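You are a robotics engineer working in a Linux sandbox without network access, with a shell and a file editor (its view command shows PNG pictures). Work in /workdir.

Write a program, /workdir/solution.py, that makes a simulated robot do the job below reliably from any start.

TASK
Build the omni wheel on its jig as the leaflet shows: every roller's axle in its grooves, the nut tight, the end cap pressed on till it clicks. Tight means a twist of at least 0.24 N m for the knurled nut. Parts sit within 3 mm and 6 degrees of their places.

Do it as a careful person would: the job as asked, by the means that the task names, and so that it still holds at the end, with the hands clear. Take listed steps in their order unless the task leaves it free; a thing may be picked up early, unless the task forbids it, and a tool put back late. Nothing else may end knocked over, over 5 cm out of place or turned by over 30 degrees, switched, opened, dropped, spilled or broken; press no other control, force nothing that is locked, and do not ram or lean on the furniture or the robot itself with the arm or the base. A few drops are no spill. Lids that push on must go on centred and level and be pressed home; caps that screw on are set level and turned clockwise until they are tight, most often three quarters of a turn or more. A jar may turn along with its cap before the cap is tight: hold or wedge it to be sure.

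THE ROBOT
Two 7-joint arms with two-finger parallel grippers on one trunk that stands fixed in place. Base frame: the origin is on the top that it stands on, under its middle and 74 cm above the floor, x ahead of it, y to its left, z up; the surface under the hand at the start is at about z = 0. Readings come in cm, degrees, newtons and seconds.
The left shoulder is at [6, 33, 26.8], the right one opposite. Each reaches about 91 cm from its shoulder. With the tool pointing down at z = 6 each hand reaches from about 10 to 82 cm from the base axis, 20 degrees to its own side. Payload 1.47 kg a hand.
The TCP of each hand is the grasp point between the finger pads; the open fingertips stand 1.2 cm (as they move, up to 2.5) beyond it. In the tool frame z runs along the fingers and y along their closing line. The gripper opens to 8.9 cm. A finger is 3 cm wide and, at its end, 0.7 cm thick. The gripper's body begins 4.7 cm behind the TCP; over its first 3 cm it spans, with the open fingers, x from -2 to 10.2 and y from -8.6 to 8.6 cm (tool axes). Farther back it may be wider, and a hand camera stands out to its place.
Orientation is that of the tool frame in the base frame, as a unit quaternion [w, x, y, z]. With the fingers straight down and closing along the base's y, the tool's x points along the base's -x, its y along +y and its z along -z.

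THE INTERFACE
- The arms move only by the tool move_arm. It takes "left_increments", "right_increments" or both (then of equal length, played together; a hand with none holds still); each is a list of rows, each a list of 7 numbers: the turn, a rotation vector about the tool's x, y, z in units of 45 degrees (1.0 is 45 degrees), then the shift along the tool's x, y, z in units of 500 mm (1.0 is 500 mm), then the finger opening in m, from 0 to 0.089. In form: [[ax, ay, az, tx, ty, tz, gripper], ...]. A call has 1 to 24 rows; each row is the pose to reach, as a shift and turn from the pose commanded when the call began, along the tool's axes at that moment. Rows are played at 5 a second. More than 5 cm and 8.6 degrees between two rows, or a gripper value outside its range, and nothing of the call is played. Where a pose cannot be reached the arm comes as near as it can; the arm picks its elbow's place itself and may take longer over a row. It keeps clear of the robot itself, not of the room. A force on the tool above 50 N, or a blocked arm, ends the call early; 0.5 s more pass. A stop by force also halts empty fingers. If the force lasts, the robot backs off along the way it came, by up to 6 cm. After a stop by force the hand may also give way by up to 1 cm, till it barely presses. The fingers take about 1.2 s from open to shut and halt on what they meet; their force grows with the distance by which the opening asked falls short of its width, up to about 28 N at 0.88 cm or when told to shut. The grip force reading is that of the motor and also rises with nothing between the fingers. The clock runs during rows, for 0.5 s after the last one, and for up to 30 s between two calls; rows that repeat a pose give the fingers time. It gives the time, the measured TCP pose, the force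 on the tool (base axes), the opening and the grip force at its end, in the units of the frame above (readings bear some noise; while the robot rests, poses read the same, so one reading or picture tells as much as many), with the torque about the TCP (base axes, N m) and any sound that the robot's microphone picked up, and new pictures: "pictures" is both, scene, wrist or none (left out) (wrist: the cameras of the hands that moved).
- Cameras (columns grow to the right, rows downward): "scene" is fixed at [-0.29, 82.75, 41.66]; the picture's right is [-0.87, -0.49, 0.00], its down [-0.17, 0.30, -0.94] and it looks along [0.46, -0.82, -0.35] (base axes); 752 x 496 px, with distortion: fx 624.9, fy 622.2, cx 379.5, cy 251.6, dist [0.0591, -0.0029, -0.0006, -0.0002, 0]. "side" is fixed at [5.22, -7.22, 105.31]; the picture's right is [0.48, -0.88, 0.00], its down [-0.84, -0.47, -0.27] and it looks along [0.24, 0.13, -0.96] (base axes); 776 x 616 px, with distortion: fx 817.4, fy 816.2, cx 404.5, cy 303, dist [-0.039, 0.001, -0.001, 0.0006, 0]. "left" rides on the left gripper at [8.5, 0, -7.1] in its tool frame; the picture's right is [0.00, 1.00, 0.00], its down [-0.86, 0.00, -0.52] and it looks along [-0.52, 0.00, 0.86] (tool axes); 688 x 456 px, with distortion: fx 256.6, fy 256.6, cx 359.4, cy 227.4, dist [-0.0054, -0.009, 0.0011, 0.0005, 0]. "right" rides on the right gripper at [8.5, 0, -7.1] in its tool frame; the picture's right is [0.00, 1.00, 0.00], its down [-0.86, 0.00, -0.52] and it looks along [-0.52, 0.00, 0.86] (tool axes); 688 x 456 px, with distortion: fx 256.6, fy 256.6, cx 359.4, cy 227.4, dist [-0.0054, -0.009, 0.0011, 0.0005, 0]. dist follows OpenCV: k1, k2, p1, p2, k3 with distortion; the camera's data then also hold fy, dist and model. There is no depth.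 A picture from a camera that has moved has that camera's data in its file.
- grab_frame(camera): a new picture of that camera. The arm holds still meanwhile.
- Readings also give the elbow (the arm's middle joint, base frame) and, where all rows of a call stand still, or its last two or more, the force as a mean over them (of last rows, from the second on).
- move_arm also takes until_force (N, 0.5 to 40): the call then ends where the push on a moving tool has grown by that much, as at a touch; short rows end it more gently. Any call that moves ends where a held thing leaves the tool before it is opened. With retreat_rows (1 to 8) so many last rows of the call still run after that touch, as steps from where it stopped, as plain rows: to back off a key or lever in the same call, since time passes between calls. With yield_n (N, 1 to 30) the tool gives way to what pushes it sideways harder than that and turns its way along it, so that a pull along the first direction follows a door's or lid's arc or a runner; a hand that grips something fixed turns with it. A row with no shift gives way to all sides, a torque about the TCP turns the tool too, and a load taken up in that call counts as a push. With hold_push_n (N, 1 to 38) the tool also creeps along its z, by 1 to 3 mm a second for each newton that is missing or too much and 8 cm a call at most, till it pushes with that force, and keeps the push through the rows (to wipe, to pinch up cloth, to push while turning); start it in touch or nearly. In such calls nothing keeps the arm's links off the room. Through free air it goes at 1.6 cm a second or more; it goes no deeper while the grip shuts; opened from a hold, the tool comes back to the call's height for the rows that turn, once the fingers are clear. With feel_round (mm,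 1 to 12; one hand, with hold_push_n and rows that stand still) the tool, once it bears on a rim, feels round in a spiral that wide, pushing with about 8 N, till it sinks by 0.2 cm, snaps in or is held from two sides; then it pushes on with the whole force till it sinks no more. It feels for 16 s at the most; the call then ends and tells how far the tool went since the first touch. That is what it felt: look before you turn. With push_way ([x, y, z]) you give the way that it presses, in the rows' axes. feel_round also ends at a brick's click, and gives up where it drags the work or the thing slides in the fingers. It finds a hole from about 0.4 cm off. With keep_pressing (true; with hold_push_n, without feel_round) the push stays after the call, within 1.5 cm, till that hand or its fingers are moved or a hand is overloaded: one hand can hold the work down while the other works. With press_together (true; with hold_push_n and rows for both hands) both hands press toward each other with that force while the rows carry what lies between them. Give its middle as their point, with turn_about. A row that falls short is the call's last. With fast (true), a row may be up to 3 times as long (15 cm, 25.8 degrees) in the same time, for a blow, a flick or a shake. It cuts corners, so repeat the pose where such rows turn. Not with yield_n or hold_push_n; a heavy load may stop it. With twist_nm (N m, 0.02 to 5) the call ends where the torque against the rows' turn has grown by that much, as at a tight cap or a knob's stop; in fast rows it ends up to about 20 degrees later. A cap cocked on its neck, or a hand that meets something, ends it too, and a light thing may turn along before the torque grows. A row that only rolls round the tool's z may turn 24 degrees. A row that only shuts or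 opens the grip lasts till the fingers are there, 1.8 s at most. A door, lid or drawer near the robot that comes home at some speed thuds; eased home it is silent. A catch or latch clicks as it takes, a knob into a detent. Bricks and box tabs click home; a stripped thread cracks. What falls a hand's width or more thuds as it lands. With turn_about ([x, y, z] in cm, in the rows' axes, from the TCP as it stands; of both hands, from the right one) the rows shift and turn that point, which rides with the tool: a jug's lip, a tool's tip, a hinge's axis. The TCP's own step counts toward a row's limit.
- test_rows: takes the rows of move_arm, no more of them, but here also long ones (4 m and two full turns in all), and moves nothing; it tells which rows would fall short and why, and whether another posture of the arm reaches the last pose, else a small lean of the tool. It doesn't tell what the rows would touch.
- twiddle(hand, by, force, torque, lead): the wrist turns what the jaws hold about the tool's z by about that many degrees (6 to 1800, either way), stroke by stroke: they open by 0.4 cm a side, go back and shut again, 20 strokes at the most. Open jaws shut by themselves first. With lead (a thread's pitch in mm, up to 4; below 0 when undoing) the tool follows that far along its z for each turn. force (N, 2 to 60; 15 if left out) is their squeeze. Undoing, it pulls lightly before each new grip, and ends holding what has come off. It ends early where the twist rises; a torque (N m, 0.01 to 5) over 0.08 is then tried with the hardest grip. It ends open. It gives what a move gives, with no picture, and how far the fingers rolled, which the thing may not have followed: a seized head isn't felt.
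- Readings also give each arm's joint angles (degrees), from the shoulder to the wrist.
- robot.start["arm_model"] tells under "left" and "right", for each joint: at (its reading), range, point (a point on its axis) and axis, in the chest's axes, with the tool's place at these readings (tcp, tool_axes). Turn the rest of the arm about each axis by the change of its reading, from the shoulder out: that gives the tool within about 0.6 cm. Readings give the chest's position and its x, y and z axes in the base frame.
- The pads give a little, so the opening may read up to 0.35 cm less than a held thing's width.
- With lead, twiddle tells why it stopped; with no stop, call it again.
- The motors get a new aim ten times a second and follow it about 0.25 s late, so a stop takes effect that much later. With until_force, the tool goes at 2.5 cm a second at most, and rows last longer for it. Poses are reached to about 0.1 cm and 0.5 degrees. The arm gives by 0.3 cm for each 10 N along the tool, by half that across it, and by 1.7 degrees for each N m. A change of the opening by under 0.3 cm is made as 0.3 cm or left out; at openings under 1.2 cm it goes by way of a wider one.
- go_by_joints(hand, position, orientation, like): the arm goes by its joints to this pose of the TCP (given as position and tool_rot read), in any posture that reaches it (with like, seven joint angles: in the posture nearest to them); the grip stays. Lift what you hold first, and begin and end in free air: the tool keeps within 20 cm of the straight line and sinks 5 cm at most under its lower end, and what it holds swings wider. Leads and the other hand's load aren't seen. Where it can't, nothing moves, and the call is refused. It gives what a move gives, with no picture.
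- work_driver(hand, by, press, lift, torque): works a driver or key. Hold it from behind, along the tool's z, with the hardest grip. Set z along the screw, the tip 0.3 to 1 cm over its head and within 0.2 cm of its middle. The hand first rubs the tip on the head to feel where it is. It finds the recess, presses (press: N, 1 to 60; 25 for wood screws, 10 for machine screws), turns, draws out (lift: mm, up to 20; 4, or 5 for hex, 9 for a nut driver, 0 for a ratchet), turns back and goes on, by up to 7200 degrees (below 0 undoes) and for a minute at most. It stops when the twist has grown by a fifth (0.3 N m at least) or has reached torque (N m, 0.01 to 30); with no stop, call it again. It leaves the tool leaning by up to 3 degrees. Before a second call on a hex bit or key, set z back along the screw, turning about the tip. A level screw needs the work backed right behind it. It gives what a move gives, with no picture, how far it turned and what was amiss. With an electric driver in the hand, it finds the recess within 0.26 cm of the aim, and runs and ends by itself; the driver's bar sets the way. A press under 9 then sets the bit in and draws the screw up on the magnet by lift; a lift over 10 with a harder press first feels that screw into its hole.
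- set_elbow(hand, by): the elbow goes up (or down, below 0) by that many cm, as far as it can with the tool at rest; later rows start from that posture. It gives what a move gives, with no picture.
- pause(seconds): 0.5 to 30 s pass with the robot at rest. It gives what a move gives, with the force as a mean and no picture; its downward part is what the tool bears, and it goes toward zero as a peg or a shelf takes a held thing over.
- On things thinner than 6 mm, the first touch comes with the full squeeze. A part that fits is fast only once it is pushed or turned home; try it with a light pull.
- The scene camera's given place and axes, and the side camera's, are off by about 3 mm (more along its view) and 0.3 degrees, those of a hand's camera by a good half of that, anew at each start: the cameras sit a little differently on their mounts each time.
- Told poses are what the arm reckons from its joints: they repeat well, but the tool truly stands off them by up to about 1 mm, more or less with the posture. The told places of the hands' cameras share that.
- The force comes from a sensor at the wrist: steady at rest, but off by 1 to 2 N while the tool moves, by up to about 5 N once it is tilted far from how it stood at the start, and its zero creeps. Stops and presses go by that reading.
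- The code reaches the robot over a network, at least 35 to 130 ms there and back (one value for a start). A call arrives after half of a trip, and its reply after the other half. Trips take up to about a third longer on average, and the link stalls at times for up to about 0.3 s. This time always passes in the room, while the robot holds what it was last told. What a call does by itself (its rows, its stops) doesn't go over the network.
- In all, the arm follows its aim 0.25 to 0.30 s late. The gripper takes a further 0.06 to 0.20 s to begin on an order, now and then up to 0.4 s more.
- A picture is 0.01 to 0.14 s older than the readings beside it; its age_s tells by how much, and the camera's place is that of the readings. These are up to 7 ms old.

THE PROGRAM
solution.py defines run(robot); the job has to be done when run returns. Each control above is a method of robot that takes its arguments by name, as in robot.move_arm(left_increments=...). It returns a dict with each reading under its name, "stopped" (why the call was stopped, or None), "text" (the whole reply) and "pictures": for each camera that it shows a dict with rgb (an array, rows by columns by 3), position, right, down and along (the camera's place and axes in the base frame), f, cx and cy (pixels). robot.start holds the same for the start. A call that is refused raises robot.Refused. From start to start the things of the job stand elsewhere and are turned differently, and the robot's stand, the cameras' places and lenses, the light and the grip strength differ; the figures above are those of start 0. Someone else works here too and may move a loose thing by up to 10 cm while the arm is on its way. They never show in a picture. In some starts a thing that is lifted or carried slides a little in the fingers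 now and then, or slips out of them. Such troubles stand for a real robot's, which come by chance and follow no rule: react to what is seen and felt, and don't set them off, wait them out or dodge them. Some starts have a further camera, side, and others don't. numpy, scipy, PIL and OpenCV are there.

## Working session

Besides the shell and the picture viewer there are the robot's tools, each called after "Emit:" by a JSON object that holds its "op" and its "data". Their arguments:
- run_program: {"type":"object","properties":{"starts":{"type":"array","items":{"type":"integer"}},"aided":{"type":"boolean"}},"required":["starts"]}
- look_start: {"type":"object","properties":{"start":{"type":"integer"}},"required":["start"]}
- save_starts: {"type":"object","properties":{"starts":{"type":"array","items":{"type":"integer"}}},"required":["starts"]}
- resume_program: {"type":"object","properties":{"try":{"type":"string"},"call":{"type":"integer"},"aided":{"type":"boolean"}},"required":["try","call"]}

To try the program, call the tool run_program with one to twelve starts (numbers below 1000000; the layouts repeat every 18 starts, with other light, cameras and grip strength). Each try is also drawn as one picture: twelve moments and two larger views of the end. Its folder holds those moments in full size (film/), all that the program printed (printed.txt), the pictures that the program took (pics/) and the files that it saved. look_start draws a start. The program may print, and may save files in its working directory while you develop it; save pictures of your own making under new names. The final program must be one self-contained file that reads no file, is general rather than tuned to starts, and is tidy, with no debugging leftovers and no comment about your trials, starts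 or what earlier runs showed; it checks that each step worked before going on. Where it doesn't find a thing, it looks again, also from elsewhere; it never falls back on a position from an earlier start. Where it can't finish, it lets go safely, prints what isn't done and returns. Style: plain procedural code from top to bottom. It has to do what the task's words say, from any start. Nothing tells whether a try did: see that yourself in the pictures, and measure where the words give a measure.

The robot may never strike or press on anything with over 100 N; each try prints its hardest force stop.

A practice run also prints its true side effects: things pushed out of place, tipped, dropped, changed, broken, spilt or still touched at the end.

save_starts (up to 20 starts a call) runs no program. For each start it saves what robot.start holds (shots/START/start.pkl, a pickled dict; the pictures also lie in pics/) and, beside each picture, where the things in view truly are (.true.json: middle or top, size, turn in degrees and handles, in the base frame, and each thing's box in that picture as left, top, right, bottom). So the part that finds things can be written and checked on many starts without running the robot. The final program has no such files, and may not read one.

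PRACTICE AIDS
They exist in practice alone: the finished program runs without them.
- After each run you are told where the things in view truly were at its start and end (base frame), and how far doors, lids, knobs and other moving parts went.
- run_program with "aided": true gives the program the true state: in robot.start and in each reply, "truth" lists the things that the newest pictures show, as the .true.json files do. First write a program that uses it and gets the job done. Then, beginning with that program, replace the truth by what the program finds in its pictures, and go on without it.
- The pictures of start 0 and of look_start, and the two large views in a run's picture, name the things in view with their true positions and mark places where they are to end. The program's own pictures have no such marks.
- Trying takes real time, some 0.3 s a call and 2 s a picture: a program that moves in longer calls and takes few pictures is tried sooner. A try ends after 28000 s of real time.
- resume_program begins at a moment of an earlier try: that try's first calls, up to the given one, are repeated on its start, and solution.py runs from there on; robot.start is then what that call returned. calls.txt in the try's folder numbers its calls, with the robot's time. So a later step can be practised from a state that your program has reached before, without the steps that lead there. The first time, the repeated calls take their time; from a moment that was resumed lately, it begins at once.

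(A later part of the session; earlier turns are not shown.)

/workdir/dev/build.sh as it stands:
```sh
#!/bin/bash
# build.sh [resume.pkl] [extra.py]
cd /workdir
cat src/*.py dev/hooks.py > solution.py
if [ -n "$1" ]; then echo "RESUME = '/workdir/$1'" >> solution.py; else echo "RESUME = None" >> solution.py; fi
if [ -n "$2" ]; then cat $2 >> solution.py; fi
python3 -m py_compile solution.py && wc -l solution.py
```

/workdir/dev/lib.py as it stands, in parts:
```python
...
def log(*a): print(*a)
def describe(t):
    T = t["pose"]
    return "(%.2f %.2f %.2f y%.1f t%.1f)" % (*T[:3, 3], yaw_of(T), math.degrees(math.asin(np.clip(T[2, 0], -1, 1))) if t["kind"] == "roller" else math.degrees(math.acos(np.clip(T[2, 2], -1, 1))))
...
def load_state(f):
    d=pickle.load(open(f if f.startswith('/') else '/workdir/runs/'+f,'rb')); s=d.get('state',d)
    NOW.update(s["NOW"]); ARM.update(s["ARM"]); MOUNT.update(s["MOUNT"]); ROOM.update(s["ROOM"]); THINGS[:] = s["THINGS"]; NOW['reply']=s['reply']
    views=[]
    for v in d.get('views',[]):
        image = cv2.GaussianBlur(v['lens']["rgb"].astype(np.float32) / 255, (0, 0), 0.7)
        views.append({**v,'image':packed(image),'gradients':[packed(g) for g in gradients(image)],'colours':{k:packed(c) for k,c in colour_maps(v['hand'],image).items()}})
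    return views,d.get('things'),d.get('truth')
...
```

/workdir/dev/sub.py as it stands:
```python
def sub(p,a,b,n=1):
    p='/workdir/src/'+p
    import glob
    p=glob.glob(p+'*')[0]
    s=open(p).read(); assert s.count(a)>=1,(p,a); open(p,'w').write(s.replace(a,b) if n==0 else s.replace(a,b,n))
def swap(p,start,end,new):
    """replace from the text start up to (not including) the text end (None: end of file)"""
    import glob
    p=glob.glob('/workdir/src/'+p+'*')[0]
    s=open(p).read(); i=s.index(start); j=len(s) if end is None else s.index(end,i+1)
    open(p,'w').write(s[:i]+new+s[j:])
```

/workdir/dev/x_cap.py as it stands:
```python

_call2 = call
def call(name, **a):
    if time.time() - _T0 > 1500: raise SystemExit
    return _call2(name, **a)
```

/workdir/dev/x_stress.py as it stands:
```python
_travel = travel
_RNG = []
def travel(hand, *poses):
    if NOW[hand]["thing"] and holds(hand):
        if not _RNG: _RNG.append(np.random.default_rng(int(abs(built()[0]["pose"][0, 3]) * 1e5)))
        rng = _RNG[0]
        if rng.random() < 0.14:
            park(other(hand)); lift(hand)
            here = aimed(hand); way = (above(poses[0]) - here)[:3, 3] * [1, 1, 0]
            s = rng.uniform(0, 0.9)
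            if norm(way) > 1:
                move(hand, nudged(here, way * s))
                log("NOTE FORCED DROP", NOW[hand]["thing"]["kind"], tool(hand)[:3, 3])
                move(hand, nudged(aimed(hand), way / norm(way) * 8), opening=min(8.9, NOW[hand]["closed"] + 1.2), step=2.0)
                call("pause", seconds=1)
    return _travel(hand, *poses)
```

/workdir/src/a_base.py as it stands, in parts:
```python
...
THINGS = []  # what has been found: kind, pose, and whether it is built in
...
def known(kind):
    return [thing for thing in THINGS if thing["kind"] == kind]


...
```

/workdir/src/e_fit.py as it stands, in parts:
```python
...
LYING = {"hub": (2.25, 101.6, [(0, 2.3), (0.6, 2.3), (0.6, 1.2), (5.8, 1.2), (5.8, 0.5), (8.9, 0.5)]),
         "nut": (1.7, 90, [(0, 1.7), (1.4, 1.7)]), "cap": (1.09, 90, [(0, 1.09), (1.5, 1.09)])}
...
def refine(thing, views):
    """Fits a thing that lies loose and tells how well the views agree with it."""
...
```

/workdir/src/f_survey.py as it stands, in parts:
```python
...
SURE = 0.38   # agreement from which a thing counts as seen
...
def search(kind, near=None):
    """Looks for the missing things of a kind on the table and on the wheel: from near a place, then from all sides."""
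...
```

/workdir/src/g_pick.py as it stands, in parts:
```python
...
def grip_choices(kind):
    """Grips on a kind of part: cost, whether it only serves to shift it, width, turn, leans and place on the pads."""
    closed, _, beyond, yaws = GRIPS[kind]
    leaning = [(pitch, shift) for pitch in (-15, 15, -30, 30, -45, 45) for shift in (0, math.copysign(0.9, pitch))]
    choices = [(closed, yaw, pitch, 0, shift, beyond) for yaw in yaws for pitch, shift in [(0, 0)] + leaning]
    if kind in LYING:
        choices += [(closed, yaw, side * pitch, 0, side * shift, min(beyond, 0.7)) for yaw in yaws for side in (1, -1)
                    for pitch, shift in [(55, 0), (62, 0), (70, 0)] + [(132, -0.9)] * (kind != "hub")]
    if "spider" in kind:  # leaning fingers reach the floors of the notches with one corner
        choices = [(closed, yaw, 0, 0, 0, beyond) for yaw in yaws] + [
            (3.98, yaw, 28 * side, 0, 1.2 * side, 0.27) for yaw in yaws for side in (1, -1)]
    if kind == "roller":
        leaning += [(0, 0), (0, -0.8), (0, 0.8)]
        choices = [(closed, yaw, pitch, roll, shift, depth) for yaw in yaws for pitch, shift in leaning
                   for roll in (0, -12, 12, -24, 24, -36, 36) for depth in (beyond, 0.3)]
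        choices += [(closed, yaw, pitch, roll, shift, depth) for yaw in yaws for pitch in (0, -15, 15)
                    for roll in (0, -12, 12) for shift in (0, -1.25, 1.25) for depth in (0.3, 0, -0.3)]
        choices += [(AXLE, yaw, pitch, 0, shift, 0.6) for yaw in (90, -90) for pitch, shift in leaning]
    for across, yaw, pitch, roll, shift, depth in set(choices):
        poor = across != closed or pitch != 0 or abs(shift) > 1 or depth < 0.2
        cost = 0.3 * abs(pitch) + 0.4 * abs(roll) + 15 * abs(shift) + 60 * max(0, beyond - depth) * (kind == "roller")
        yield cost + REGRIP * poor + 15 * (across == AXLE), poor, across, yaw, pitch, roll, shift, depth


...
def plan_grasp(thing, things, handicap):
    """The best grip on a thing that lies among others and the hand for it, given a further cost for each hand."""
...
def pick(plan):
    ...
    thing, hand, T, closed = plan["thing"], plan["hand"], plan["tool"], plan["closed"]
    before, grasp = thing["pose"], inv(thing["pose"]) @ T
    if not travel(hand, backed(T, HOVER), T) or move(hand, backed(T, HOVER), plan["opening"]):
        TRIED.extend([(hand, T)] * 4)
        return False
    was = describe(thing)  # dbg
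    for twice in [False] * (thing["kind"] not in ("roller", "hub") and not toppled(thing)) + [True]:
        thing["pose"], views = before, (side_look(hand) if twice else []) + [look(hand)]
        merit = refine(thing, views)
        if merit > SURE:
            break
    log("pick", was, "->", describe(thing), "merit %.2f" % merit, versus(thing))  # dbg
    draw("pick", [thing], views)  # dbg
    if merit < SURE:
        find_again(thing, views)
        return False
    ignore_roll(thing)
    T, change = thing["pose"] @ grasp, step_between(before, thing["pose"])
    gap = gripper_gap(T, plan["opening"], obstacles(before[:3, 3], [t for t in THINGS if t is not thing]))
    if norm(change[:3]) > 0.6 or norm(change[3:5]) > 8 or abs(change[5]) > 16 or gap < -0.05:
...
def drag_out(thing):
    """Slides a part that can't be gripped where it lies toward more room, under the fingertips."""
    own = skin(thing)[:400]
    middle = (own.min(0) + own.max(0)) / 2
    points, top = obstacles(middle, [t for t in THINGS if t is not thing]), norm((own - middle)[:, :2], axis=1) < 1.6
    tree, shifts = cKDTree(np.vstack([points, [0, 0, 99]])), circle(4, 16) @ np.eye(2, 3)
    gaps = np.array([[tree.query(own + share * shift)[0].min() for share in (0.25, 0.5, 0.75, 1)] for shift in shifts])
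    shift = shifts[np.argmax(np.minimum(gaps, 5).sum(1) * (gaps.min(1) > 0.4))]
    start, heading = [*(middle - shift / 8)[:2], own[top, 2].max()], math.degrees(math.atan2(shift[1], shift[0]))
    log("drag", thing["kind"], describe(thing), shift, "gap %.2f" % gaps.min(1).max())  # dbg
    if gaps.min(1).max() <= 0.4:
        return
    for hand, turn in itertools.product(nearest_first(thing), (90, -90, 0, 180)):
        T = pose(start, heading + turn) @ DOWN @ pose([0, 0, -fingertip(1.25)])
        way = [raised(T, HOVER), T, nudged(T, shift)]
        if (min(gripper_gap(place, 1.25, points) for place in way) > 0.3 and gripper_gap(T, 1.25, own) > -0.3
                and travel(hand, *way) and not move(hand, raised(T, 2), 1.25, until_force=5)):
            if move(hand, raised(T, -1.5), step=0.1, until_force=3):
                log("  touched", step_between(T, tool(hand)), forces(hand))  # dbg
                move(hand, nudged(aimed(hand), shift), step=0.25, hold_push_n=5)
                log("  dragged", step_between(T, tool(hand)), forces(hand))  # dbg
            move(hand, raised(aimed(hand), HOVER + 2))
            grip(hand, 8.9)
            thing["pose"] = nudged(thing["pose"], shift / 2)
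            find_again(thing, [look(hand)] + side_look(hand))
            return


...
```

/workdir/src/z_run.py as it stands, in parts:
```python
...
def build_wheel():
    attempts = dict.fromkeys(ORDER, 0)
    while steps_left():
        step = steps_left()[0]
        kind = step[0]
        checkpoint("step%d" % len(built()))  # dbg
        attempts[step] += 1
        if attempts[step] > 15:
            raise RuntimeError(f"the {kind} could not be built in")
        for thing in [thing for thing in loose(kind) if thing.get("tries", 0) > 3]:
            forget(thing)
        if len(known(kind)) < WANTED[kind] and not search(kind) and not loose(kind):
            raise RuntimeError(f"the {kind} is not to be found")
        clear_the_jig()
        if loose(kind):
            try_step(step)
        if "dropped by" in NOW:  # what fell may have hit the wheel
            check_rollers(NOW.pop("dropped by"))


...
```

```bash
cd /workdir && cat dev/lib.py && ls runs/044_start235 | tail -50 && cat src/b_shapes.py
```

```text
import pickle,glob,sys,time,os
for f in sorted(glob.glob('/workdir/src/*.py')): exec(open(f).read())
np.set_printoptions(precision=2,suppress=True,linewidth=200)
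NAMES={'drive hub':'hub','clamp washer':'washer','knurled nut':'nut','end cap':'cap','roller holder':'tray','washer rest':'rest'}
def truth_thing(t):
    k=NAMES.get(t['name'],t['name']);c=np.array(t['centre'],float)
    if k=='roller': return {'kind':k,'pose':pose(c,t['yaw']+90),'tilt':t.get('tilt')}
    c[2]=1.0 if k=='washer' else 0
    return {'kind':k,'pose':pose(c,t['yaw'])}
def load_survey(f):
    d=pickle.load(open(f,'rb'))
    NOW.update(reply=d['start'],left={'opening':8.9,'offset':np.zeros(3)},right={'opening':8.9,'offset':np.zeros(3)});load_arms(d['start']);load_cameras(d['start'])
    views=[];truth={}
    for v in d['views']:
        NOW['reply']=v['reply'];views.append(make_view(v['hand'],v['pic']))
        for t in v['truth']: truth[(t['name'],tuple(t['centre']))]=truth_thing(t)
    return views,list(truth.values())
SURVEYS=sorted(glob.glob('/workdir/runs/00[678]_*/survey.pkl'))
def show(view,gam=.7): return np.ascontiguousarray((255*(view['lens']['rgb'][...,::-1]/255.)**gam).astype(np.uint8))
def sheet(ims,cols,name='a'):
    ims=list(ims)
    while len(ims)%cols: ims.append(ims[0]*0)
    cv2.imwrite(f'/workdir/pics/{name}.png',np.vstack([np.hstack(ims[k:k+cols]) for k in range(0,len(ims),cols)]))

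def log(*a): print(*a)
def describe(t):
    T = t["pose"]
    return "(%.2f %.2f %.2f y%.1f t%.1f)" % (*T[:3, 3], yaw_of(T), math.degrees(math.asin(np.clip(T[2, 0], -1, 1))) if t["kind"] == "roller" else math.degrees(math.acos(np.clip(T[2, 2], -1, 1))))
def versus(t): return ""
def draw(*a): pass
def checkpoint(*a): pass
def load_state(f):
    d=pickle.load(open(f if f.startswith('/') else '/workdir/runs/'+f,'rb')); s=d.get('state',d)
    NOW.update(s["NOW"]); ARM.update(s["ARM"]); MOUNT.update(s["MOUNT"]); ROOM.update(s["ROOM"]); THINGS[:] = s["THINGS"]; NOW['reply']=s['reply']
    views=[]
    for v in d.get('views',[]):
        image = cv2.GaussianBlur(v['lens']["rgb"].astype(np.float32) / 255, (0, 0), 0.7)
        views.append({**v,'image':packed(image),'gradients':[packed(g) for g in gradients(image)],'colours':{k:packed(c) for k,c in colour_maps(v['hand'],image).items()}})
    return views,d.get('things'),d.get('truth')
if 'find_in' not in globals():
  def find_in(kind,views,wide):
    middle, top = built()[0]["pose"][:2, 3], max(skin(thing)[:, 2].max() for thing in built())
    areas = [(*TABLE, [0, 1.0]), (middle - 8, middle + 8, [*np.arange(0.8, top, 0.9)])]
    return any(accept(detect(kind, views, *area, fallen=True)) for area in areas)
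d494_search1.jpg
d494_search2.jpg
d494_search3.jpg
d494_search4.jpg
d494_search5.jpg
d502_pick.pkl
d502_pick0.jpg
d502_pick1.jpg
d517_search.pkl
d517_search0.jpg
d517_search1.jpg
d517_search2.jpg
d517_search3.jpg
d517_search4.jpg
d517_search5.jpg
d525_pick.pkl
d525_pick0.jpg
d525_pick1.jpg
d529_pick.pkl
d529_pick0.jpg
d546_pick.pkl
d546_pick0.jpg
d567_search.pkl
d567_search0.jpg
d567_search1.jpg
d567_search2.jpg
d570_pick.pkl
d570_pick0.jpg
d581_pick.pkl
d581_pick0.jpg
d589_insert.pkl
d589_insert0.jpg
d592_insert.pkl
d592_insert0.jpg
d604_placed.pkl
d604_placed0.jpg
d604_placed1.jpg
d608_pick.pkl
d608_pick0.jpg
d616_insert.pkl
d616_insert0.jpg
d619_insert.pkl
d619_insert0.jpg
film
film.png
joints.txt
log.txt
pics
printed.txt
solution.py
# ---------------------------------------------------------------- shapes of the parts and the gripper

CELL = 0.025
SEAT = 4.84  # from the wheel's axis to a roller's axle


def circle(radius, count=48):
    angle = np.arange(count) * 2 * np.pi / count
    return np.c_[np.cos(angle), np.sin(angle)] * np.reshape(radius, (-1, 1))


def oblong(x, y, offset=(0, 0)):
    return np.array([[x, y], [-x, y], [-x, -y], [x, -y]]) + offset


def star(yaw, grooves=False):
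    """Outline of a spider's layer with a notch for a roller toward yaw."""
    groove = [(4.6, 2.42), (4.6, 3.06), (5.07, 3.06), (5.07, 2.42)] * grooves
    half = np.array([(1.99, 1.1), (3.39, 2.42), *groove, (5.38, 2.42), (5.38, 3.09)])
    arm = np.vstack([half, [(4.3, 4.3)], half[::-1, ::-1]])
    return np.vstack([arm @ pose(yaw=yaw + 90 * k)[:2, :2].T for k in range(4)])


def spider(low, high, yaw, grooves=False):
    hole, floor = oblong(1.14, 1.14), high - 0.39 * grooves
    return [(star(yaw), low, floor, hole)] + [(star(yaw, True), floor, high, hole)] * grooves


def barrel(z):
    return 1.39 - 0.48 * (z / 2.33) ** 2


# Each thing as flat slabs (outline, bottom, top, hole) and turned pieces (radius against height, bore).
SLABS = {
    "jig": [(oblong(5.37, 5.37), 0, 0.81, None), (oblong(0.44, 0.44), 2.75, 4.15, None)],
    "hub": [(oblong(1.085, 1.085), 0.58, 5.89, None)],
    "inner spider": spider(0, 1.65, 0, True),
    "middle spider": spider(0, 1.27, 0) + spider(1.27, 2.92, 45, True),
    "outer spider": spider(0, 0.9, 45),
    "nut": [(circle([1.77, 1.58] * 12, 24), 0, 1.39, circle(0.61, 24))],
    "rest": [(oblong(2.5, 0.8), 0, 1.0, None)],
    "tray": [(oblong(9.2, 3.2), 0, 0.3, None)] + [(oblong(9.2, 0.4, (0, y)), 0.3, 2.2, None) for y in (-2.8, 2.8)],
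}
TURNED = {
    "jig": [([(2.2, 0.81), (2.2, 2.75)], 0)],
    "hub": [([(2.3, 0), (2.3, 0.58)], 0), ([(0.5, 5.89), (0.5, 9.06)], 0)],
    "washer": [([(1.9, 0), (1.9, 0.4)], 0.64)],
    "rest": [([(0.5, 1.0), (0.5, 1.7)], 0)],
    "wheel": [([(6.3, 3.3), (6.3, 9.2)], 0), ([(1.8, 9.2), (1.8, 12.2)], 0)],
    "cap": [([(1.09, 0), (1.09, 1.16)], 0), ([(1.09, 1.16), (0.7, 1.59)], 0)],
    "roller": [([(barrel(z), z) for z in np.linspace(-2.33, 2.33, 15)], 0),
               ([(0.15, -3.0), (0.15, -2.33)], 0), ([(0.15, 2.33), (0.15, 3.0)], 0)],
}


def line_points(a, b):
    count = max(1, int(norm(b - a) / 0.2))
    points = a + ((np.arange(count) + 0.5) / count)[:, None] * (b - a)
    return np.c_[points, np.tile((b - a) / norm(b - a), (count, 1))]


def solid_at(model, points):
    cell = np.clip((points - model["low"]) / CELL + 0.5, 0, model["last"]).astype(np.intp)
    return (model["plan"][cell[..., 1], cell[..., 0]] & model["levels"][cell[..., 2]]) > 0


@functools.cache
def shape(kind):
    """A thing's volume, its sharp edges (point and direction), its round flanks and points all over its skin."""
    slabs, edges, flanks = list(SLABS.get(kind, [])), [], []
    rims = [(loop, z) for border, low, high, hole in slabs for loop in (border, hole) for z in (low, high)]
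    for border, low, high, hole in slabs:
        for corner in [*border, *(hole if hole is not None and len(hole) == 4 else [])]:
            edges.append(line_points(np.r_[corner, low], np.r_[corner, high]))
    for profile, bore in TURNED.get(kind, []):
        hole = circle(bore, 24) if bore else None
        rims += [(loop, z) for r, z in (profile[0], profile[-1]) for loop in (circle(r, int(10 + 22 * r)), hole)]
        for (r0, z0), (r1, z1) in itertools.pairwise(profile):
            slabs.append((circle(min(r0, r1)), z0, z1, hole))
            side = line_points(np.array([r0, z0]), np.array([r1, z1]))
            flanks += [(r, z, (r1 - r0) / (z1 - z0)) for r, z in side[:, :2]]
    corners = np.array([(*p, z) for border, low, high, _ in slabs for p in border for z in (low, high)])
    model = {"low": corners.min(0) - 0.1, "high": corners.max(0) + 0.1, "flanks": np.reshape(flanks, (-1, 3)),
             "frame": pose(pitch=90 * (kind == "roller"))}
    size = np.ceil((model["high"] - model["low"]) / CELL).astype(int)
    model.update(last=size - 1, plan=np.zeros(size[1::-1], np.uint32), levels=np.zeros(size[2], np.uint32))
    heights = model["low"][2] + CELL * np.arange(size[2])
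    for bit, (border, low, high, hole) in enumerate(slabs):
        loops = [np.round((loop - model["low"][:2]) / CELL).astype(np.int32)
                 for loop in (border, hole) if loop is not None]
        mask = cv2.erode(cv2.fillPoly(np.zeros(size[1::-1], np.uint8), loops, 1), np.ones((3, 3)))
        model["plan"] |= mask.astype(np.uint32) << bit
        model["levels"] |= ((heights > low - 0.001) & (heights < high + 0.001)).astype(np.uint32) << bit
    level = np.vstack([line_points(np.r_[a, z], np.r_[b, z]) for loop, z in rims if loop is not None
                       for a, b in zip(loop, np.roll(loop, -1, 0))])
    across = np.cross(level[:, 3:], [0, 0, 0.09])
    around = sum(solid_at(model, level[:, :3] + s * across + [0, 0, up]) for s in (-1, 1) for up in (-0.09, 0.09))
    model["edges"] = np.vstack(edges + [level[(around % 2 == 1) | (kind in ("roller", "cap"))]])
    grid = np.stack(np.meshgrid(*[np.arange(a + 0.16, b, 0.22) for a, b in zip(model["low"], model["high"])]), -1)
    grid = grid[solid_at(model, grid)]
    buried = np.all([solid_at(model, grid + d) for d in 0.23 * np.r_[np.eye(3), -np.eye(3)]], 0)
    model["skin"] = np.random.default_rng(0).permutation(np.vstack([grid[~buried], model["edges"][:, :3]]))
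    return model


def skin(thing):
    model = shape(thing["kind"])
    return put(thing["pose"] @ model["frame"], model["skin"])


def outline(kind, T, eye):
    """Points and directions of the edges that the thing may show to this eye."""
    model = shape(kind)
    T = T @ model["frame"]
    eye, (r, z, slope), edges = put(inv(T), eye), model["flanks"].T, [model["edges"]]
    spread = (r + slope * (eye[2] - z)) / max(1e-6, norm(eye[:2]))
    for side in (1, -1):
        angle = math.atan2(eye[1], eye[0]) + side * np.arccos(np.clip(spread, -1, 1))
        points = np.c_[r * np.cos(angle), r * np.sin(angle), z]
        along = np.cross(np.c_[np.cos(angle), np.sin(angle), -slope], points - eye)
        edges.append(np.c_[points, along / norm(along, axis=1)[:, None]][abs(spread) < 1])
    edges = np.vstack(edges)
    if kind in ("washer", "hub"):  # steel mirrors what is around it, which wipes out the edges at its foot
        on_flange = (edges[:, 2] <= 0.8) & (norm(edges[:, :2], axis=1) <= 1.6) & (kind == "hub")
        edges = edges[(edges[:, 2] > 0.39) & ~on_flange]
    return put(T, edges[:, :3]), edges[:, 3:] @ T[:3, :3].T


def crossing(points, eye, low, high):
    """Where the sight lines from points (0) to the eye (1) enter and leave a box."""
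    ray = eye - points + 1e-9
    a, b = (low - points) / ray, (high - points) / ray
    return np.maximum(np.minimum(a, b).max(-1), 0), np.minimum(np.maximum(a, b).min(-1), 1)


def hides(kind, T, points, eye):
    model = shape(kind)
    back = inv(T @ model["frame"])
    points, eye = put(back, points), put(back, eye)
    enter, leave = crossing(points, eye, model["low"], model["high"])
    enter = np.maximum(enter, 0.06 / norm(eye - points, axis=1))
    hidden = leave > enter
    share = enter[hidden, None] + (leave - enter)[hidden, None] * np.linspace(0, 1, 40) ** 1.5
    hidden[hidden] = solid_at(model, points[hidden, None] + share[..., None] * (eye - points[hidden, None])).any(1)
    return hidden


def fingertip(opening):
    """How far the fingertips stand beyond the TCP; they swing on links."""
    return math.sqrt(5.7 ** 2 - (opening / 2 - 0.75) ** 2) - 3.17


def gripper_boxes(opening):
    """The gripper as boxes in the tool frame: their low corners and their high corners."""
    y, z = opening / 2, fingertip(opening)
    knuckle = 5.2 + 0.4 * opening
    half = [(-1.5, y, z - 1.4, 1.5, y + 0.72, z), (-1.5, y, z - 4.6, 1.5, y + 1.3, z - 1.4),
            (-2, 0, -7.5, 2, knuckle, -4.3), (-2.8, 0, -18, 2.8, 5.2, -6.5)]
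    for k in range(4):
        out, depth = np.interp([k, k + 1], [0, 4], [y + 1.3, knuckle]), np.interp(k, [0, 4], [z - 3.7, -4.3])
        half.append((-1.7, out[0] - 1.5, -4.3, 1.7, out[1], depth))
    boxes = np.array(half + [(a, -e, c, d, -b, f) for a, b, c, d, e, f in half]
                     + [(6.8, -1.6, -10, 10.3, 1.6, -5.5), (2, -1, -14, 7, 1, -8.5), (-5, -2, -18, -2, 2, -7)])
    return boxes[:, :3], boxes[:, 3:]
```

```bash
cd /workdir && cat src/e_fit.py
```

```text
# ---------------------------------------------------------------- fitting shapes to pictures

COLOUR = {"jig": "grey", "hub": "steel", "inner spider": "blue", "middle spider": "grey", "outer spider": "orange",
          "roller": "dark", "washer": "steel", "nut": "dark", "cap": "red", "tray": "wood", "rest": "wood"}


def visible(thing, view, points, others):
    eye, seen = camera(view)[:3, 3], in_sight(view, points)
    for blocker in {id(t): t for t in [thing, *others]}.values():
        if rod_distance(blocker["pose"][:3, 3], thing["pose"][:3, 3], eye) < 14:
            seen[seen] = ~hides(blocker["kind"], blocker["pose"], points[seen], eye)
    return seen


def visible_edges(thing, view, others):
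    """Pairs of close points along the edges that the view shows of a thing, in the thing's own frame."""
    points, along = outline(thing["kind"], thing["pose"], camera(view)[:3, 3])
    seen = visible(thing, view, points, others)
    return put(inv(thing["pose"]), np.stack([points, points + 0.2 * along])[:, seen])


def edges_in_picture(view, T, pairs):
    """Pixels, normals and weights of edge points."""
    pixels, ahead = project(view, put(T, pairs))
    length = norm(ahead - pixels, axis=1) + 1e-6
    return pixels, (ahead - pixels)[:, ::-1] * [-1, 1] / length[:, None], np.minimum(length / 3, 1)


def nearest_edges(view, colour, pixels, normals, span):
    """How far along its normal each pixel is from a like edge of the picture, and whether there is one."""
    offsets = np.linspace(-span, span, int(5 * span) + 3)
    spots = pixels[:, None] + offsets[:, None] * normals[:, None]
    gx, gy = [sample(g, spots) for g in view["gradients"]]
    nx, ny = normals.T[:, :, None, None]
    across, along = norm(gx * nx + gy * ny, axis=2), norm(gy * nx - gx * ny, axis=2)
    contrast = across / (sample(view["image"], spots).mean(2) + 0.15)
    side = np.maximum(*[sample(view["colours"][colour], spots + s * normals[:, None]) for s in (-2, 2)])
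    merit = np.sqrt(contrast) * (side + 0.3) * np.exp(-offsets ** 2 / (0.7 * span ** 2))
    merit *= (contrast > 0.025) & (along < 0.5 * across)
    merit = merit[:, 1:-1] * (across[:, 1:-1] > across[:, :-2]) * (across[:, 1:-1] >= across[:, 2:])
    rows, k = np.arange(len(pixels)), merit.argmax(1) + 1
    wide = max(1, round(0.8 / (offsets[1] - offsets[0])))
    a, b, c = [across[rows, np.clip(k + d, 0, len(offsets) - 1)] for d in (-wide, 0, wide)]
    shift = np.clip(0.5 * (a - c) / np.minimum(a - 2 * b + c, -1e-9), -0.6, 0.6)
    return offsets[k] + shift * wide * (offsets[1] - offsets[0]), merit.max(1) > 0


def pixel_rates(view, points, centre, axes):
    """How the pixels of points move for each of the six steps of nudged() about a centre."""
    rate = np.stack([project(view, points + d) - project(view, points - d) for d in 0.01 * np.eye(3)], -1) / 0.02
    return np.concatenate([rate @ axes, np.radians(np.cross((points - centre)[:, None], rate)) @ axes], -1)


def fit(groups, views, slack, others=(), axes=np.eye(3), error=0.3, mount_too=False):
    """Fits groups of things, each moving as one, to the views. slack: how far they may be off in the six steps
    of nudged(); error: how far their edges may be off. With mount_too, the camera's mount is fitted as well."""
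    hand, starts = views[0]["hand"], [group[0]["pose"] for group in groups]
    members = [(i, thing, inv(starts[i]) @ thing["pose"]) for i, group in enumerate(groups) for thing in group]
    mount, others = NOW[hand]["told mount"] if mount_too else MOUNT[hand], [*others, *itertools.chain(*groups)]
    slack = np.r_[np.tile(slack, len(groups)), np.array([0.3, 0.3, 0.3, 0.4, 0.4, 0.4]) * mount_too] + 1e-5
    steps = np.array([np.zeros(6)] * len(groups) + [step_between(mount, MOUNT[hand], mount[:3, :3])])
    for stage, share in enumerate([2.3, 2.3, 1.6, 1.1, 0.8, 0.5, 0.3, 0.2, 0, 0]):
        if stage in (0, 5):
            sights = [(i, thing, view, visible_edges(thing, view, others)) for i, thing, _ in members for view in views]
        H, g = np.diag(slack ** -2), -steps.ravel() / slack ** 2
        for i, thing, view, pairs in sights:
            if pairs.shape[1] < 8:
                continue
            eye, T, points = camera(view), thing["pose"], put(thing["pose"], pairs[0])
            span = max(1.6, share * error * view["lens"]["f"] / norm(T[:3, 3] - eye[:3, 3]))
            pixels, normals, weight = edges_in_picture(view, T, pairs)
            miss, found = nearest_edges(view, COLOUR[thing["kind"]], pixels, normals, span)
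            J = np.zeros((len(miss), *steps.shape))
            J[:, i] = np.einsum("nk,nkj->nj", normals, pixel_rates(view, points, groups[i][0]["pose"][:3, 3], axes))
            if mount_too:
                J[:, -1] = -np.einsum("nk,nkj->nj", normals, pixel_rates(view, points, eye[:3, 3], eye[:3, :3]))
            J = J.reshape(len(miss), -1)
            weight = weight * found / (1 + (miss / (span / 3)) ** 2) / math.sqrt(1 + weight.sum() / 10) / 0.35 ** 2
            H, g = H + J.T @ (J * weight[:, None]), g + J.T @ (miss * weight)
        steps += np.linalg.solve(H, g).reshape(-1, 6)
        for i, thing, relative in members:
            thing["pose"] = nudged(starts[i], steps[i], axes) @ relative
        MOUNT[hand] = nudged(mount, steps[-1], mount[:3, :3])


def agreement(thing, views, others=()):
    """From 0 to 1: how far the views show the thing's edges and its colour where its pose puts them."""
    colour, sums = COLOUR[thing["kind"]], np.zeros(4)
    for view in views:
        pairs, points = visible_edges(thing, view, others), skin(thing)[:500]
        ray = camera(view)[:3, 3] - points
        points = points[visible(thing, view, points + 0.3 * ray / norm(ray, axis=1)[:, None], others)]
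        if pairs.shape[1] and len(points):
            pixels, normals, weight = edges_in_picture(view, thing["pose"], pairs)
            miss, found = nearest_edges(view, colour, pixels, normals, 2)
            tint = sample(view["colours"][colour], project(view, points)).mean()
            sums += [weight @ (found * between(miss, -1.1, 1.1, 0.6)), weight.sum(), tint * weight.sum(), 1]
    return sums[0] / (sums[1] + 3) * min(1, sums[2] / (sums[1] + 1e-6) / 0.5)


# ---------------------------------------------------------------- finding things on the table

PIXEL = 0.2
BARREL = np.array([(s * z, s * barrel(z)) for s in (1, -1) for z in np.linspace(-2.33, 2.33, 9)])
# Faces seen from above (height, outlines), the turn after which they repeat, and the height of the thing's origin.
FACES = {
    "jig": ([(0.81, [oblong(5.37, 5.37)])], 90, 0),
    "hub": ([(0.58, [circle(2.3)]), (5.89, [circle(1.2)]), (9.06, [circle(0.5)])], 5, 0),
    "inner spider": ([(1.65, [star(0), oblong(1.14, 1.14)])], 90, 0),
    "middle spider": ([(2.92, [star(45), oblong(1.14, 1.14)])], 90, 0),
    "outer spider": ([(0.9, [star(45), oblong(1.14, 1.14)])], 90, 0),
    "roller": ([(1.7, [BARREL])], 180, 1.7),
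    "washer": ([(0.4, [circle(1.9), circle(0.6)])], 5, 0),
    "nut": ([(1.1, [circle(1.72)])], 5, 0),
    "cap": ([(0.9, [circle(1.1)])], 5, 0),
    "tray": ([(1.5, [oblong(9.2, 3.2)])], 180, 0),
}
# Parts that may have toppled: the height of their origin and the tilt of their axis when they lie, their half profile.
LYING = {"hub": (2.25, 101.6, [(0, 2.3), (0.6, 2.3), (0.6, 1.2), (5.8, 1.2), (5.8, 0.5), (8.9, 0.5)]),
         "nut": (1.7, 90, [(0, 1.7), (1.4, 1.7)]), "cap": (1.09, 90, [(0, 1.09), (1.5, 1.09)])}


def screened(points, eye):
    """Whether the points are behind a column of the robot, or behind or close before the leaflet."""
    ray, local = points - eye, put(inv(ROOM["leaflet"]), eye)
    met = local - ray * (local @ BOARD) / np.minimum(ray @ BOARD, -1e-6)[..., None]
    hidden, ray = (abs(met[..., 1]) < 22) & (met[..., 2] > np.maximum(0, points[..., 2] - 2)), ray[..., :2]
    for column in np.array([ARM[hand]["point"][0, :2] for hand in HANDS] + [MAST]) - eye[:2]:
        share = np.clip(ray @ column / (norm(ray, axis=-1) ** 2 + 1e-9), 0, 1)
        hidden |= norm(column - share[..., None] * ray, axis=-1) < 6.5
    return hidden


def plan_view(views, colour, height, low, high):
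    """The views laid onto a level plane: a map of one colour, and the edge field."""
    xs, ys = [np.arange(a, b, PIXEL) for a, b in zip(low, high)]
    grid = np.dstack([*np.meshgrid(xs, ys), np.full((len(ys), len(xs)), height)])
    maps, total = np.zeros(grid.shape, np.float32), 1e-3
    for view in views:
        coarse, eye = cv2.resize(grid, None, fx=0.25, fy=0.25), camera(view)[:3, 3]
        weight = cv2.erode(in_sight(view, coarse).astype(np.float32), np.ones((3, 3)))
        weight *= (20 * (eye[2] - height)) ** 2 / norm(coarse - eye, axis=2) ** 4
        weight, pixels = cv2.resize(weight, grid.shape[1::-1])[..., None], project(view, grid)
        weight[screened(grid, eye) & (colour != "table")] = 0
        edges = edge_field(sample(view["image"], pixels), 0.06)
        maps += weight * np.dstack([sample(view["colours"][colour], pixels), edges])
        total = total + weight
    return maps / total


def template(loops, yaw):
    """Weights that score a plan view for a face: its colour inside and not around it, and its edges."""
    half = int(max(norm(loop, axis=1).max() for loop in loops) / PIXEL) + 5
    loops = [np.round((loop @ pose(yaw=yaw)[:2, :2].T / PIXEL + half + 0.375) * 4).astype(np.int32) for loop in loops]
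    mask = cv2.resize(cv2.fillPoly(np.zeros((8 * half + 4,) * 2, np.float32), loops, 1), (2 * half + 1,) * 2,
                      interpolation=cv2.INTER_AREA)
    ring = cv2.dilate(mask, np.ones((7, 7))) - mask
    field = edge_field(np.dstack([cv2.GaussianBlur(mask, (0, 0), 0.8) / 10] * 3), 0.1)
    return np.dstack([mask / mask.sum() - 0.5 * ring / ring.sum(), field / norm(field, axis=2).sum()])


def is_new(thing):
    """Whether a thing can be where it seems to be, and isn't one that is known already."""
    kind, points = thing["kind"], skin(thing)[:500]
    inside = sum(solid_at(shape(t["kind"]), put(inv(t["pose"] @ shape(t["kind"])["frame"]), points)).mean()
                 for t in (THINGS if kind == "hub" else built()))
    return (inside < (0.04 if kind == "hub" else 0.25) and room_distance(points).min() > -1.5
            and all(norm((thing["pose"] - t["pose"])[:3, 3]) > 1.6 for t in known(kind)))


def candidates(kind, views, low, high, count, level=0, lying=False):
    """The likeliest poses of a new thing of a kind within a rectangle of the table."""
    (faces, period, origin), tilt = FACES[kind], 0
    if lying:
        origin, tilt, profile = LYING[kind]
        faces, period = [(0.8 * origin, [np.vstack([profile, np.multiply(profile[::-1], [1, -1])])])], 360
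    low, high, yaws = np.subtract(low, 9), np.add(high, 9), np.arange(0, period, 10 if kind == "roller" or lying else 5)
    scores = []
    for height, loops in faces:
        maps = plan_view(views, COLOUR[kind], height + level, low, high)
        scores.append(np.array([sum(cv2.filter2D(maps[..., c], -1, weights[..., c]) for c in range(3))[45:-45, 45:-45]
                                for weights in [template(loops, yaw) for yaw in yaws]]))
    scores = (np.mean(scores, 0) + np.min(scores, 0)) / 2
    best, found = scores.max(0), []
    while len(found) < count and best.max() > 0.25:
        row, column = np.unravel_index(best.argmax(), best.shape)
        place = [*(low + 9 + PIXEL * np.array([column, row])), origin + level]
        thing = {"kind": kind, "pose": pose(place, yaws[scores[:, row, column].argmax()], tilt), "score": best.max()}
        if is_new(thing):
            found.append(thing)
        cv2.circle(best, (int(column), int(row)), int((5 if kind == "tray" else 2) / PIXEL), 0, -1)
    return found


def toppled(thing):
    return thing["pose"][2, 2] < 0.7


def refine(thing, views):
    """Fits a thing that lies loose and tells how well the views agree with it."""
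    kind, start, others = thing["kind"], thing["pose"], [t for t in THINGS if t is not thing]
    views = sorted(views, key=lambda v: (not in_sight(v, start[None, :3, 3])[0], norm((camera(v) - start)[:3, 3])))[:3]

    def trial(T, slack, doubt=0):
        copy, heading = {**thing, "pose": T}, yaw_of(T @ pose(pitch=-90 * toppled(thing)))
        fit([[copy]], views, slack, others, pose(yaw=heading)[:3, :3])
        sunk = max(0, -0.25 - skin(copy)[:, 2].min())
        return agreement(copy, views, others) - doubt - sunk, copy["pose"]

    def best_of(trials):
        return max(trials, key=lambda option: option[0])

    turns = {"hub": (0, -15, 15, -30, 30, 45), "nut": (0, 15)}.get(kind, [0])
    middle = pose([0, 0, 0.45 * shape(kind)["high"][2]])
    if kind == "roller":
        slack = [0.5, 0.5, 0.5, 0, 12, 10]
        best = trial(start, slack)
        if best[0] < 0.65:
            place = [*best[1][:2, 3], max(1.75, best[1][2, 3])]
            best = best_of([best] + [trial(pose(place, yaw_of(best[1]), pitch), slack) for pitch in (0, -20, 20)])
    elif toppled(thing):
        slack, axes = [0.5, 0.5, 0.05, 8, 0.5, 8], pose(yaw=yaw_of(start @ pose(pitch=-90)))[:3, :3]
        best = best_of(trial(start @ pose(yaw=turn), slack, 0.01 * (turn != 0)) for turn in turns)
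        if 0.2 < best[0] < 0.65:
            starts = [nudged(start @ middle, [0, side, 0, 0, 0, swing_by], axes) @ inv(middle) @ pose(yaw=turn)
                      for side, swing_by in ((0.6, 0), (-0.6, 0), (0, 10), (0, -10)) for turn in (0, -30, 30)]
            best = best_of([best] + [trial(T, slack) for T in starts])
        if best[0] < 0.55:  # it may lie on something
            starts = [nudged(start, [0, 0, 0, 0, tilt, 0], axes) @ pose(yaw=turn)
                      for tilt in ((0, -20) if kind == "hub" else (0,)) for turn in turns]
            best = best_of([best] + [trial(T, [0.5, 0.5, 0.5, 8, 8, 8], 0.1) for T in starts])
    else:
        best = best_of(trial(start @ pose(yaw=turn), [0.5, 0.5, 0, 0, 0, 8], 0.01 * (turn != 0)) for turn in turns)
        if len(views) > 1 and kind in GRIPS and (best[0] < 0.6 or start[2, 3] > 1.2):  # it may lean on something
            slack, doubt = [0.5, 0.5, 0.6, 8, 8, 8], 0.15 * (start[2, 3] < 1.2)
            tilts = [(0, 0), *circle(28 if kind in ("nut", "cap", "washer") else 15, 8)[:8 * (best[0] < 0.45)]]
            leaning = best_of(trial(nudged(best[1] @ middle, [0, 0, 0.4 * any(tilt), *tilt, 0]) @ inv(middle), slack, doubt)
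                              for tilt in tilts)
            best = best_of([best, leaning] + [trial(leaning[1] @ pose(yaw=turn), slack, doubt) for turn in turns[1:]])
    thing["pose"] = best[1]
    return best[0]
```

```bash
cd /workdir && python3 - <<'EOF'
import glob,re,collections,numpy as np
m=collections.defaultdict(list)
for f in glob.glob('runs/04[04]_*/log.txt')+glob.glob('runs/03[5-8]_*/log.txt'):
    kind=None
    for l in open(f):
        g=re.search(r'\] plan (.*?) \(',l)
        if g: kind=g.group(1)
        g=re.search(r'\] pick .* merit (-?[\d.]+)',l)
        if g: m[kind].append(float(g.group(1)))
for k,v in m.items(): print(k,len(v),np.percentile(v,[2,10,25,50,90]).round(2))
EOF
cat > dev/t25.py <<'EOF'
exec(open('/workdir/dev/lib.py').read())
for f in sys.argv[1:]:
    views,things,truth=load_state(f)
    w=known('washer')[0]
    t=time.time(); p=plan_grasp(w,THINGS,{}); print(time.time()-t)
    print([describe(t) for t in known('rest')])
EOF
python3 dev/t25.py 044_start235/d478_pick.pkl 044_start235/d502_pick.pkl
python3 - <<'EOF'
import cv2,numpy as np
d='/workdir/runs/044_start235/'
cv2.imwrite('/workdir/pics/a.png',np.hstack([cv2.imread(d+n) for n in ('d464_pick0.jpg','d478_pick0.jpg','d478_pick1.jpg')]))
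EOF
```

```text
roller 528 [0.58 0.64 0.68 0.71 0.77]
hub 67 [0.   0.37 0.59 0.65 0.7 ]
inner spider 59 [0.12 0.78 0.81 0.83 0.86]
middle spider 49 [0.19 0.78 0.79 0.82 0.85]
outer spider 61 [0.82 0.85 0.87 0.89 0.92]
washer 55 [0.48 0.82 0.9  0.94 0.96]
nut 47 [0.71 0.77 0.78 0.8  0.82]
cap 36 [0.43 0.79 0.8  0.83 0.9 ]
plan washer (44.78 18.17 1.23 y-18.0 t44.5) cost 400 None None
0.15964889526367188
['(45.08 18.22 0.00 y95.0 t0.0)']
plan washer (44.74 18.23 1.24 y23.1 t44.2) cost 400 None None
0.09877204895019531
['(45.08 18.22 0.00 y95.0 t0.0)']
```

View /workdir/pics/a.png

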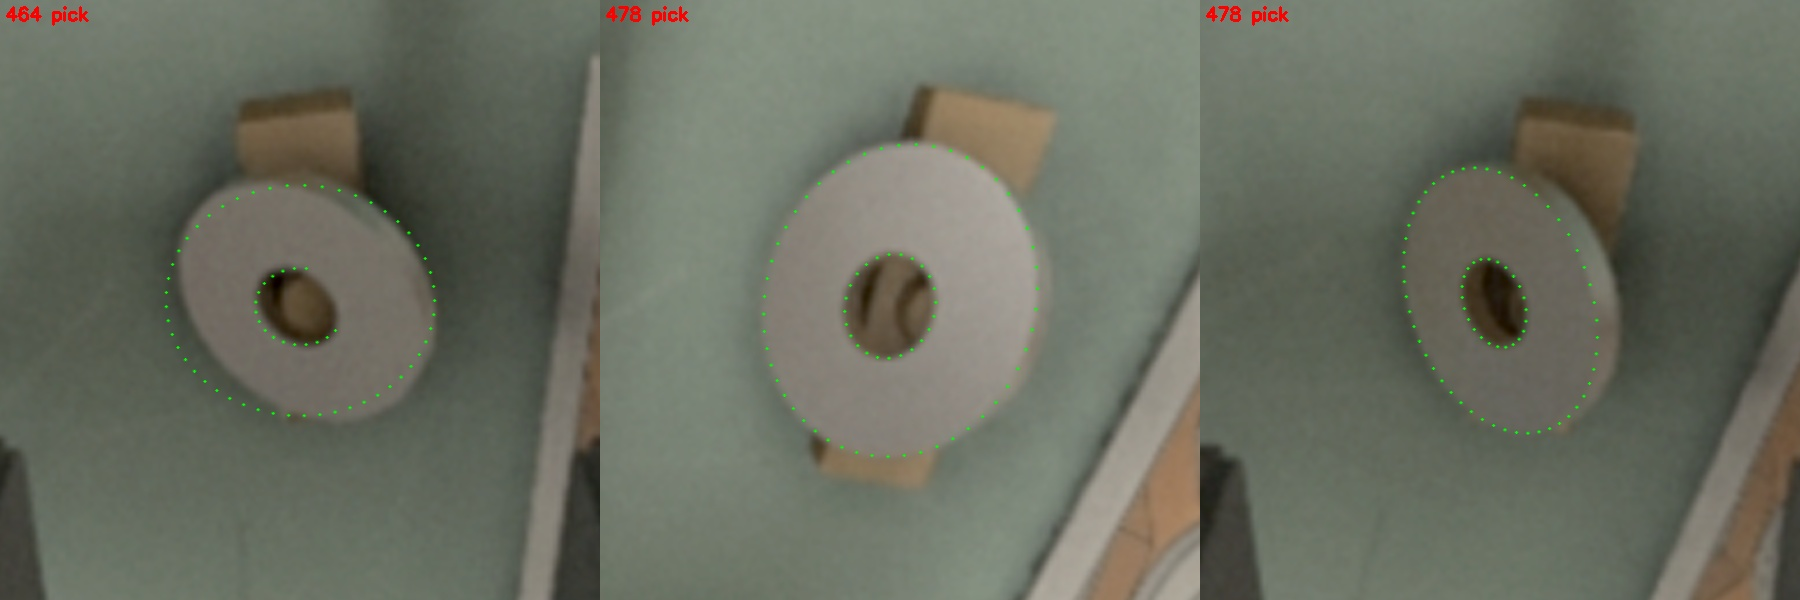

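```bash
cd /workdir && python3 - <<'EOF'
exec(open('dev/sub.py').read())
sub('g', """        merit = refine(thing, views)
        if merit > SURE:
            break
    log("pick\"""", """        merit = refine(thing, views)
        if merit > 0.65:
            break
    log("pick\"""")
sub('g', """    choices = [(closed, yaw, pitch, 0, shift, beyond) for yaw in yaws for pitch, shift in [(0, 0)] + leaning]
""", """    choices = [(closed, yaw, pitch, 0, shift, beyond) for yaw in yaws for pitch, shift in [(0, 0)] + leaning]
    if kind == "washer":  # it may hang aslant on the pin of its rest
        choices += [(closed, yaw, pitch, 0, shift, 0.15) for yaw in yaws for pitch, shift in leaning]
""")
sub('g', """60 * max(0, beyond - depth) * (kind == "roller")""", """60 * (beyond - depth) * (kind not in LYING)""")
sub('g', "(gaps.min(1) > 0.4))", "(gaps.min(1) > 0.2))")
sub('g', "gaps.min(1).max() <= 0.4", "gaps.min(1).max() <= 0.2")
sub('e', "[:8 * (best[0] < 0.45)]]", "[:8 * (best[0] < 0.55)]]")
sub('z', "attempts[step] > 15", "attempts[step] > 24")
EOF
grep -n "beyond - depth" src/g_pick.py; python3 dev/t25.py 044_start235/d478_pick.pkl 044_start235/d502_pick.pkl
```

```text
61:        cost = 0.3 * abs(pitch) + 0.4 * abs(roll) + 15 * abs(shift) + 60 * (beyond - depth) * (kind not in LYING)
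plan washer (44.78 18.17 1.23 y-18.0 t44.5) cost 100 left (array([1.5, 0.4, 1.8]), array([15., 45., -0.]), 5.4, 'POOR')
0.7211086750030518
['(45.08 18.22 0.00 y95.0 t0.0)']
plan washer (44.74 18.23 1.24 y23.1 t44.2) cost 100 left (array([ 1.5, -0.4,  1.8]), array([165., -45.,   0.]), 5.4, 'POOR')
0.6258034706115723
['(45.08 18.22 0.00 y95.0 t0.0)']
```

```bash
cd /workdir && python3 - <<'EOF'
exec(open('dev/sub.py').read())
sub('g', """        cost = 0.3 * abs(pitch) + 0.4 * abs(roll) + 15 * abs(shift) + 60 * (beyond - depth) * (kind not in LYING)
""", """        shallow = (beyond - depth) * (kind in ("roller", "washer"))
        cost = 0.3 * abs(pitch) + 0.4 * abs(roll) + 15 * abs(shift) + 60 * shallow
""")
EOF
python3 dev/t25.py 044_start235/d478_pick.pkl
sed -i 's/> 1500/> 4200/' dev/x_cap.py; sed -i 's/< 0.14/< 0.11/' dev/x_stress.py; cat dev/x_stress.py dev/x_cap.py > /tmp/x_both.py; dev/build.sh "" /tmp/x_both.py; rm -rf /tmp/src_bak8; cp -r src /tmp/src_bak8; df -h /workdir | tail -1
```

```text
plan washer (44.78 18.17 1.23 y-18.0 t44.5) cost 100 left (array([1.5, 0.4, 1.8]), array([15., 45., -0.]), 5.4, 'POOR')
0.7277333736419678
['(45.08 18.22 0.00 y95.0 t0.0)']
1934 solution.py
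/dev/vda        252G   18G   64G  22% /
```

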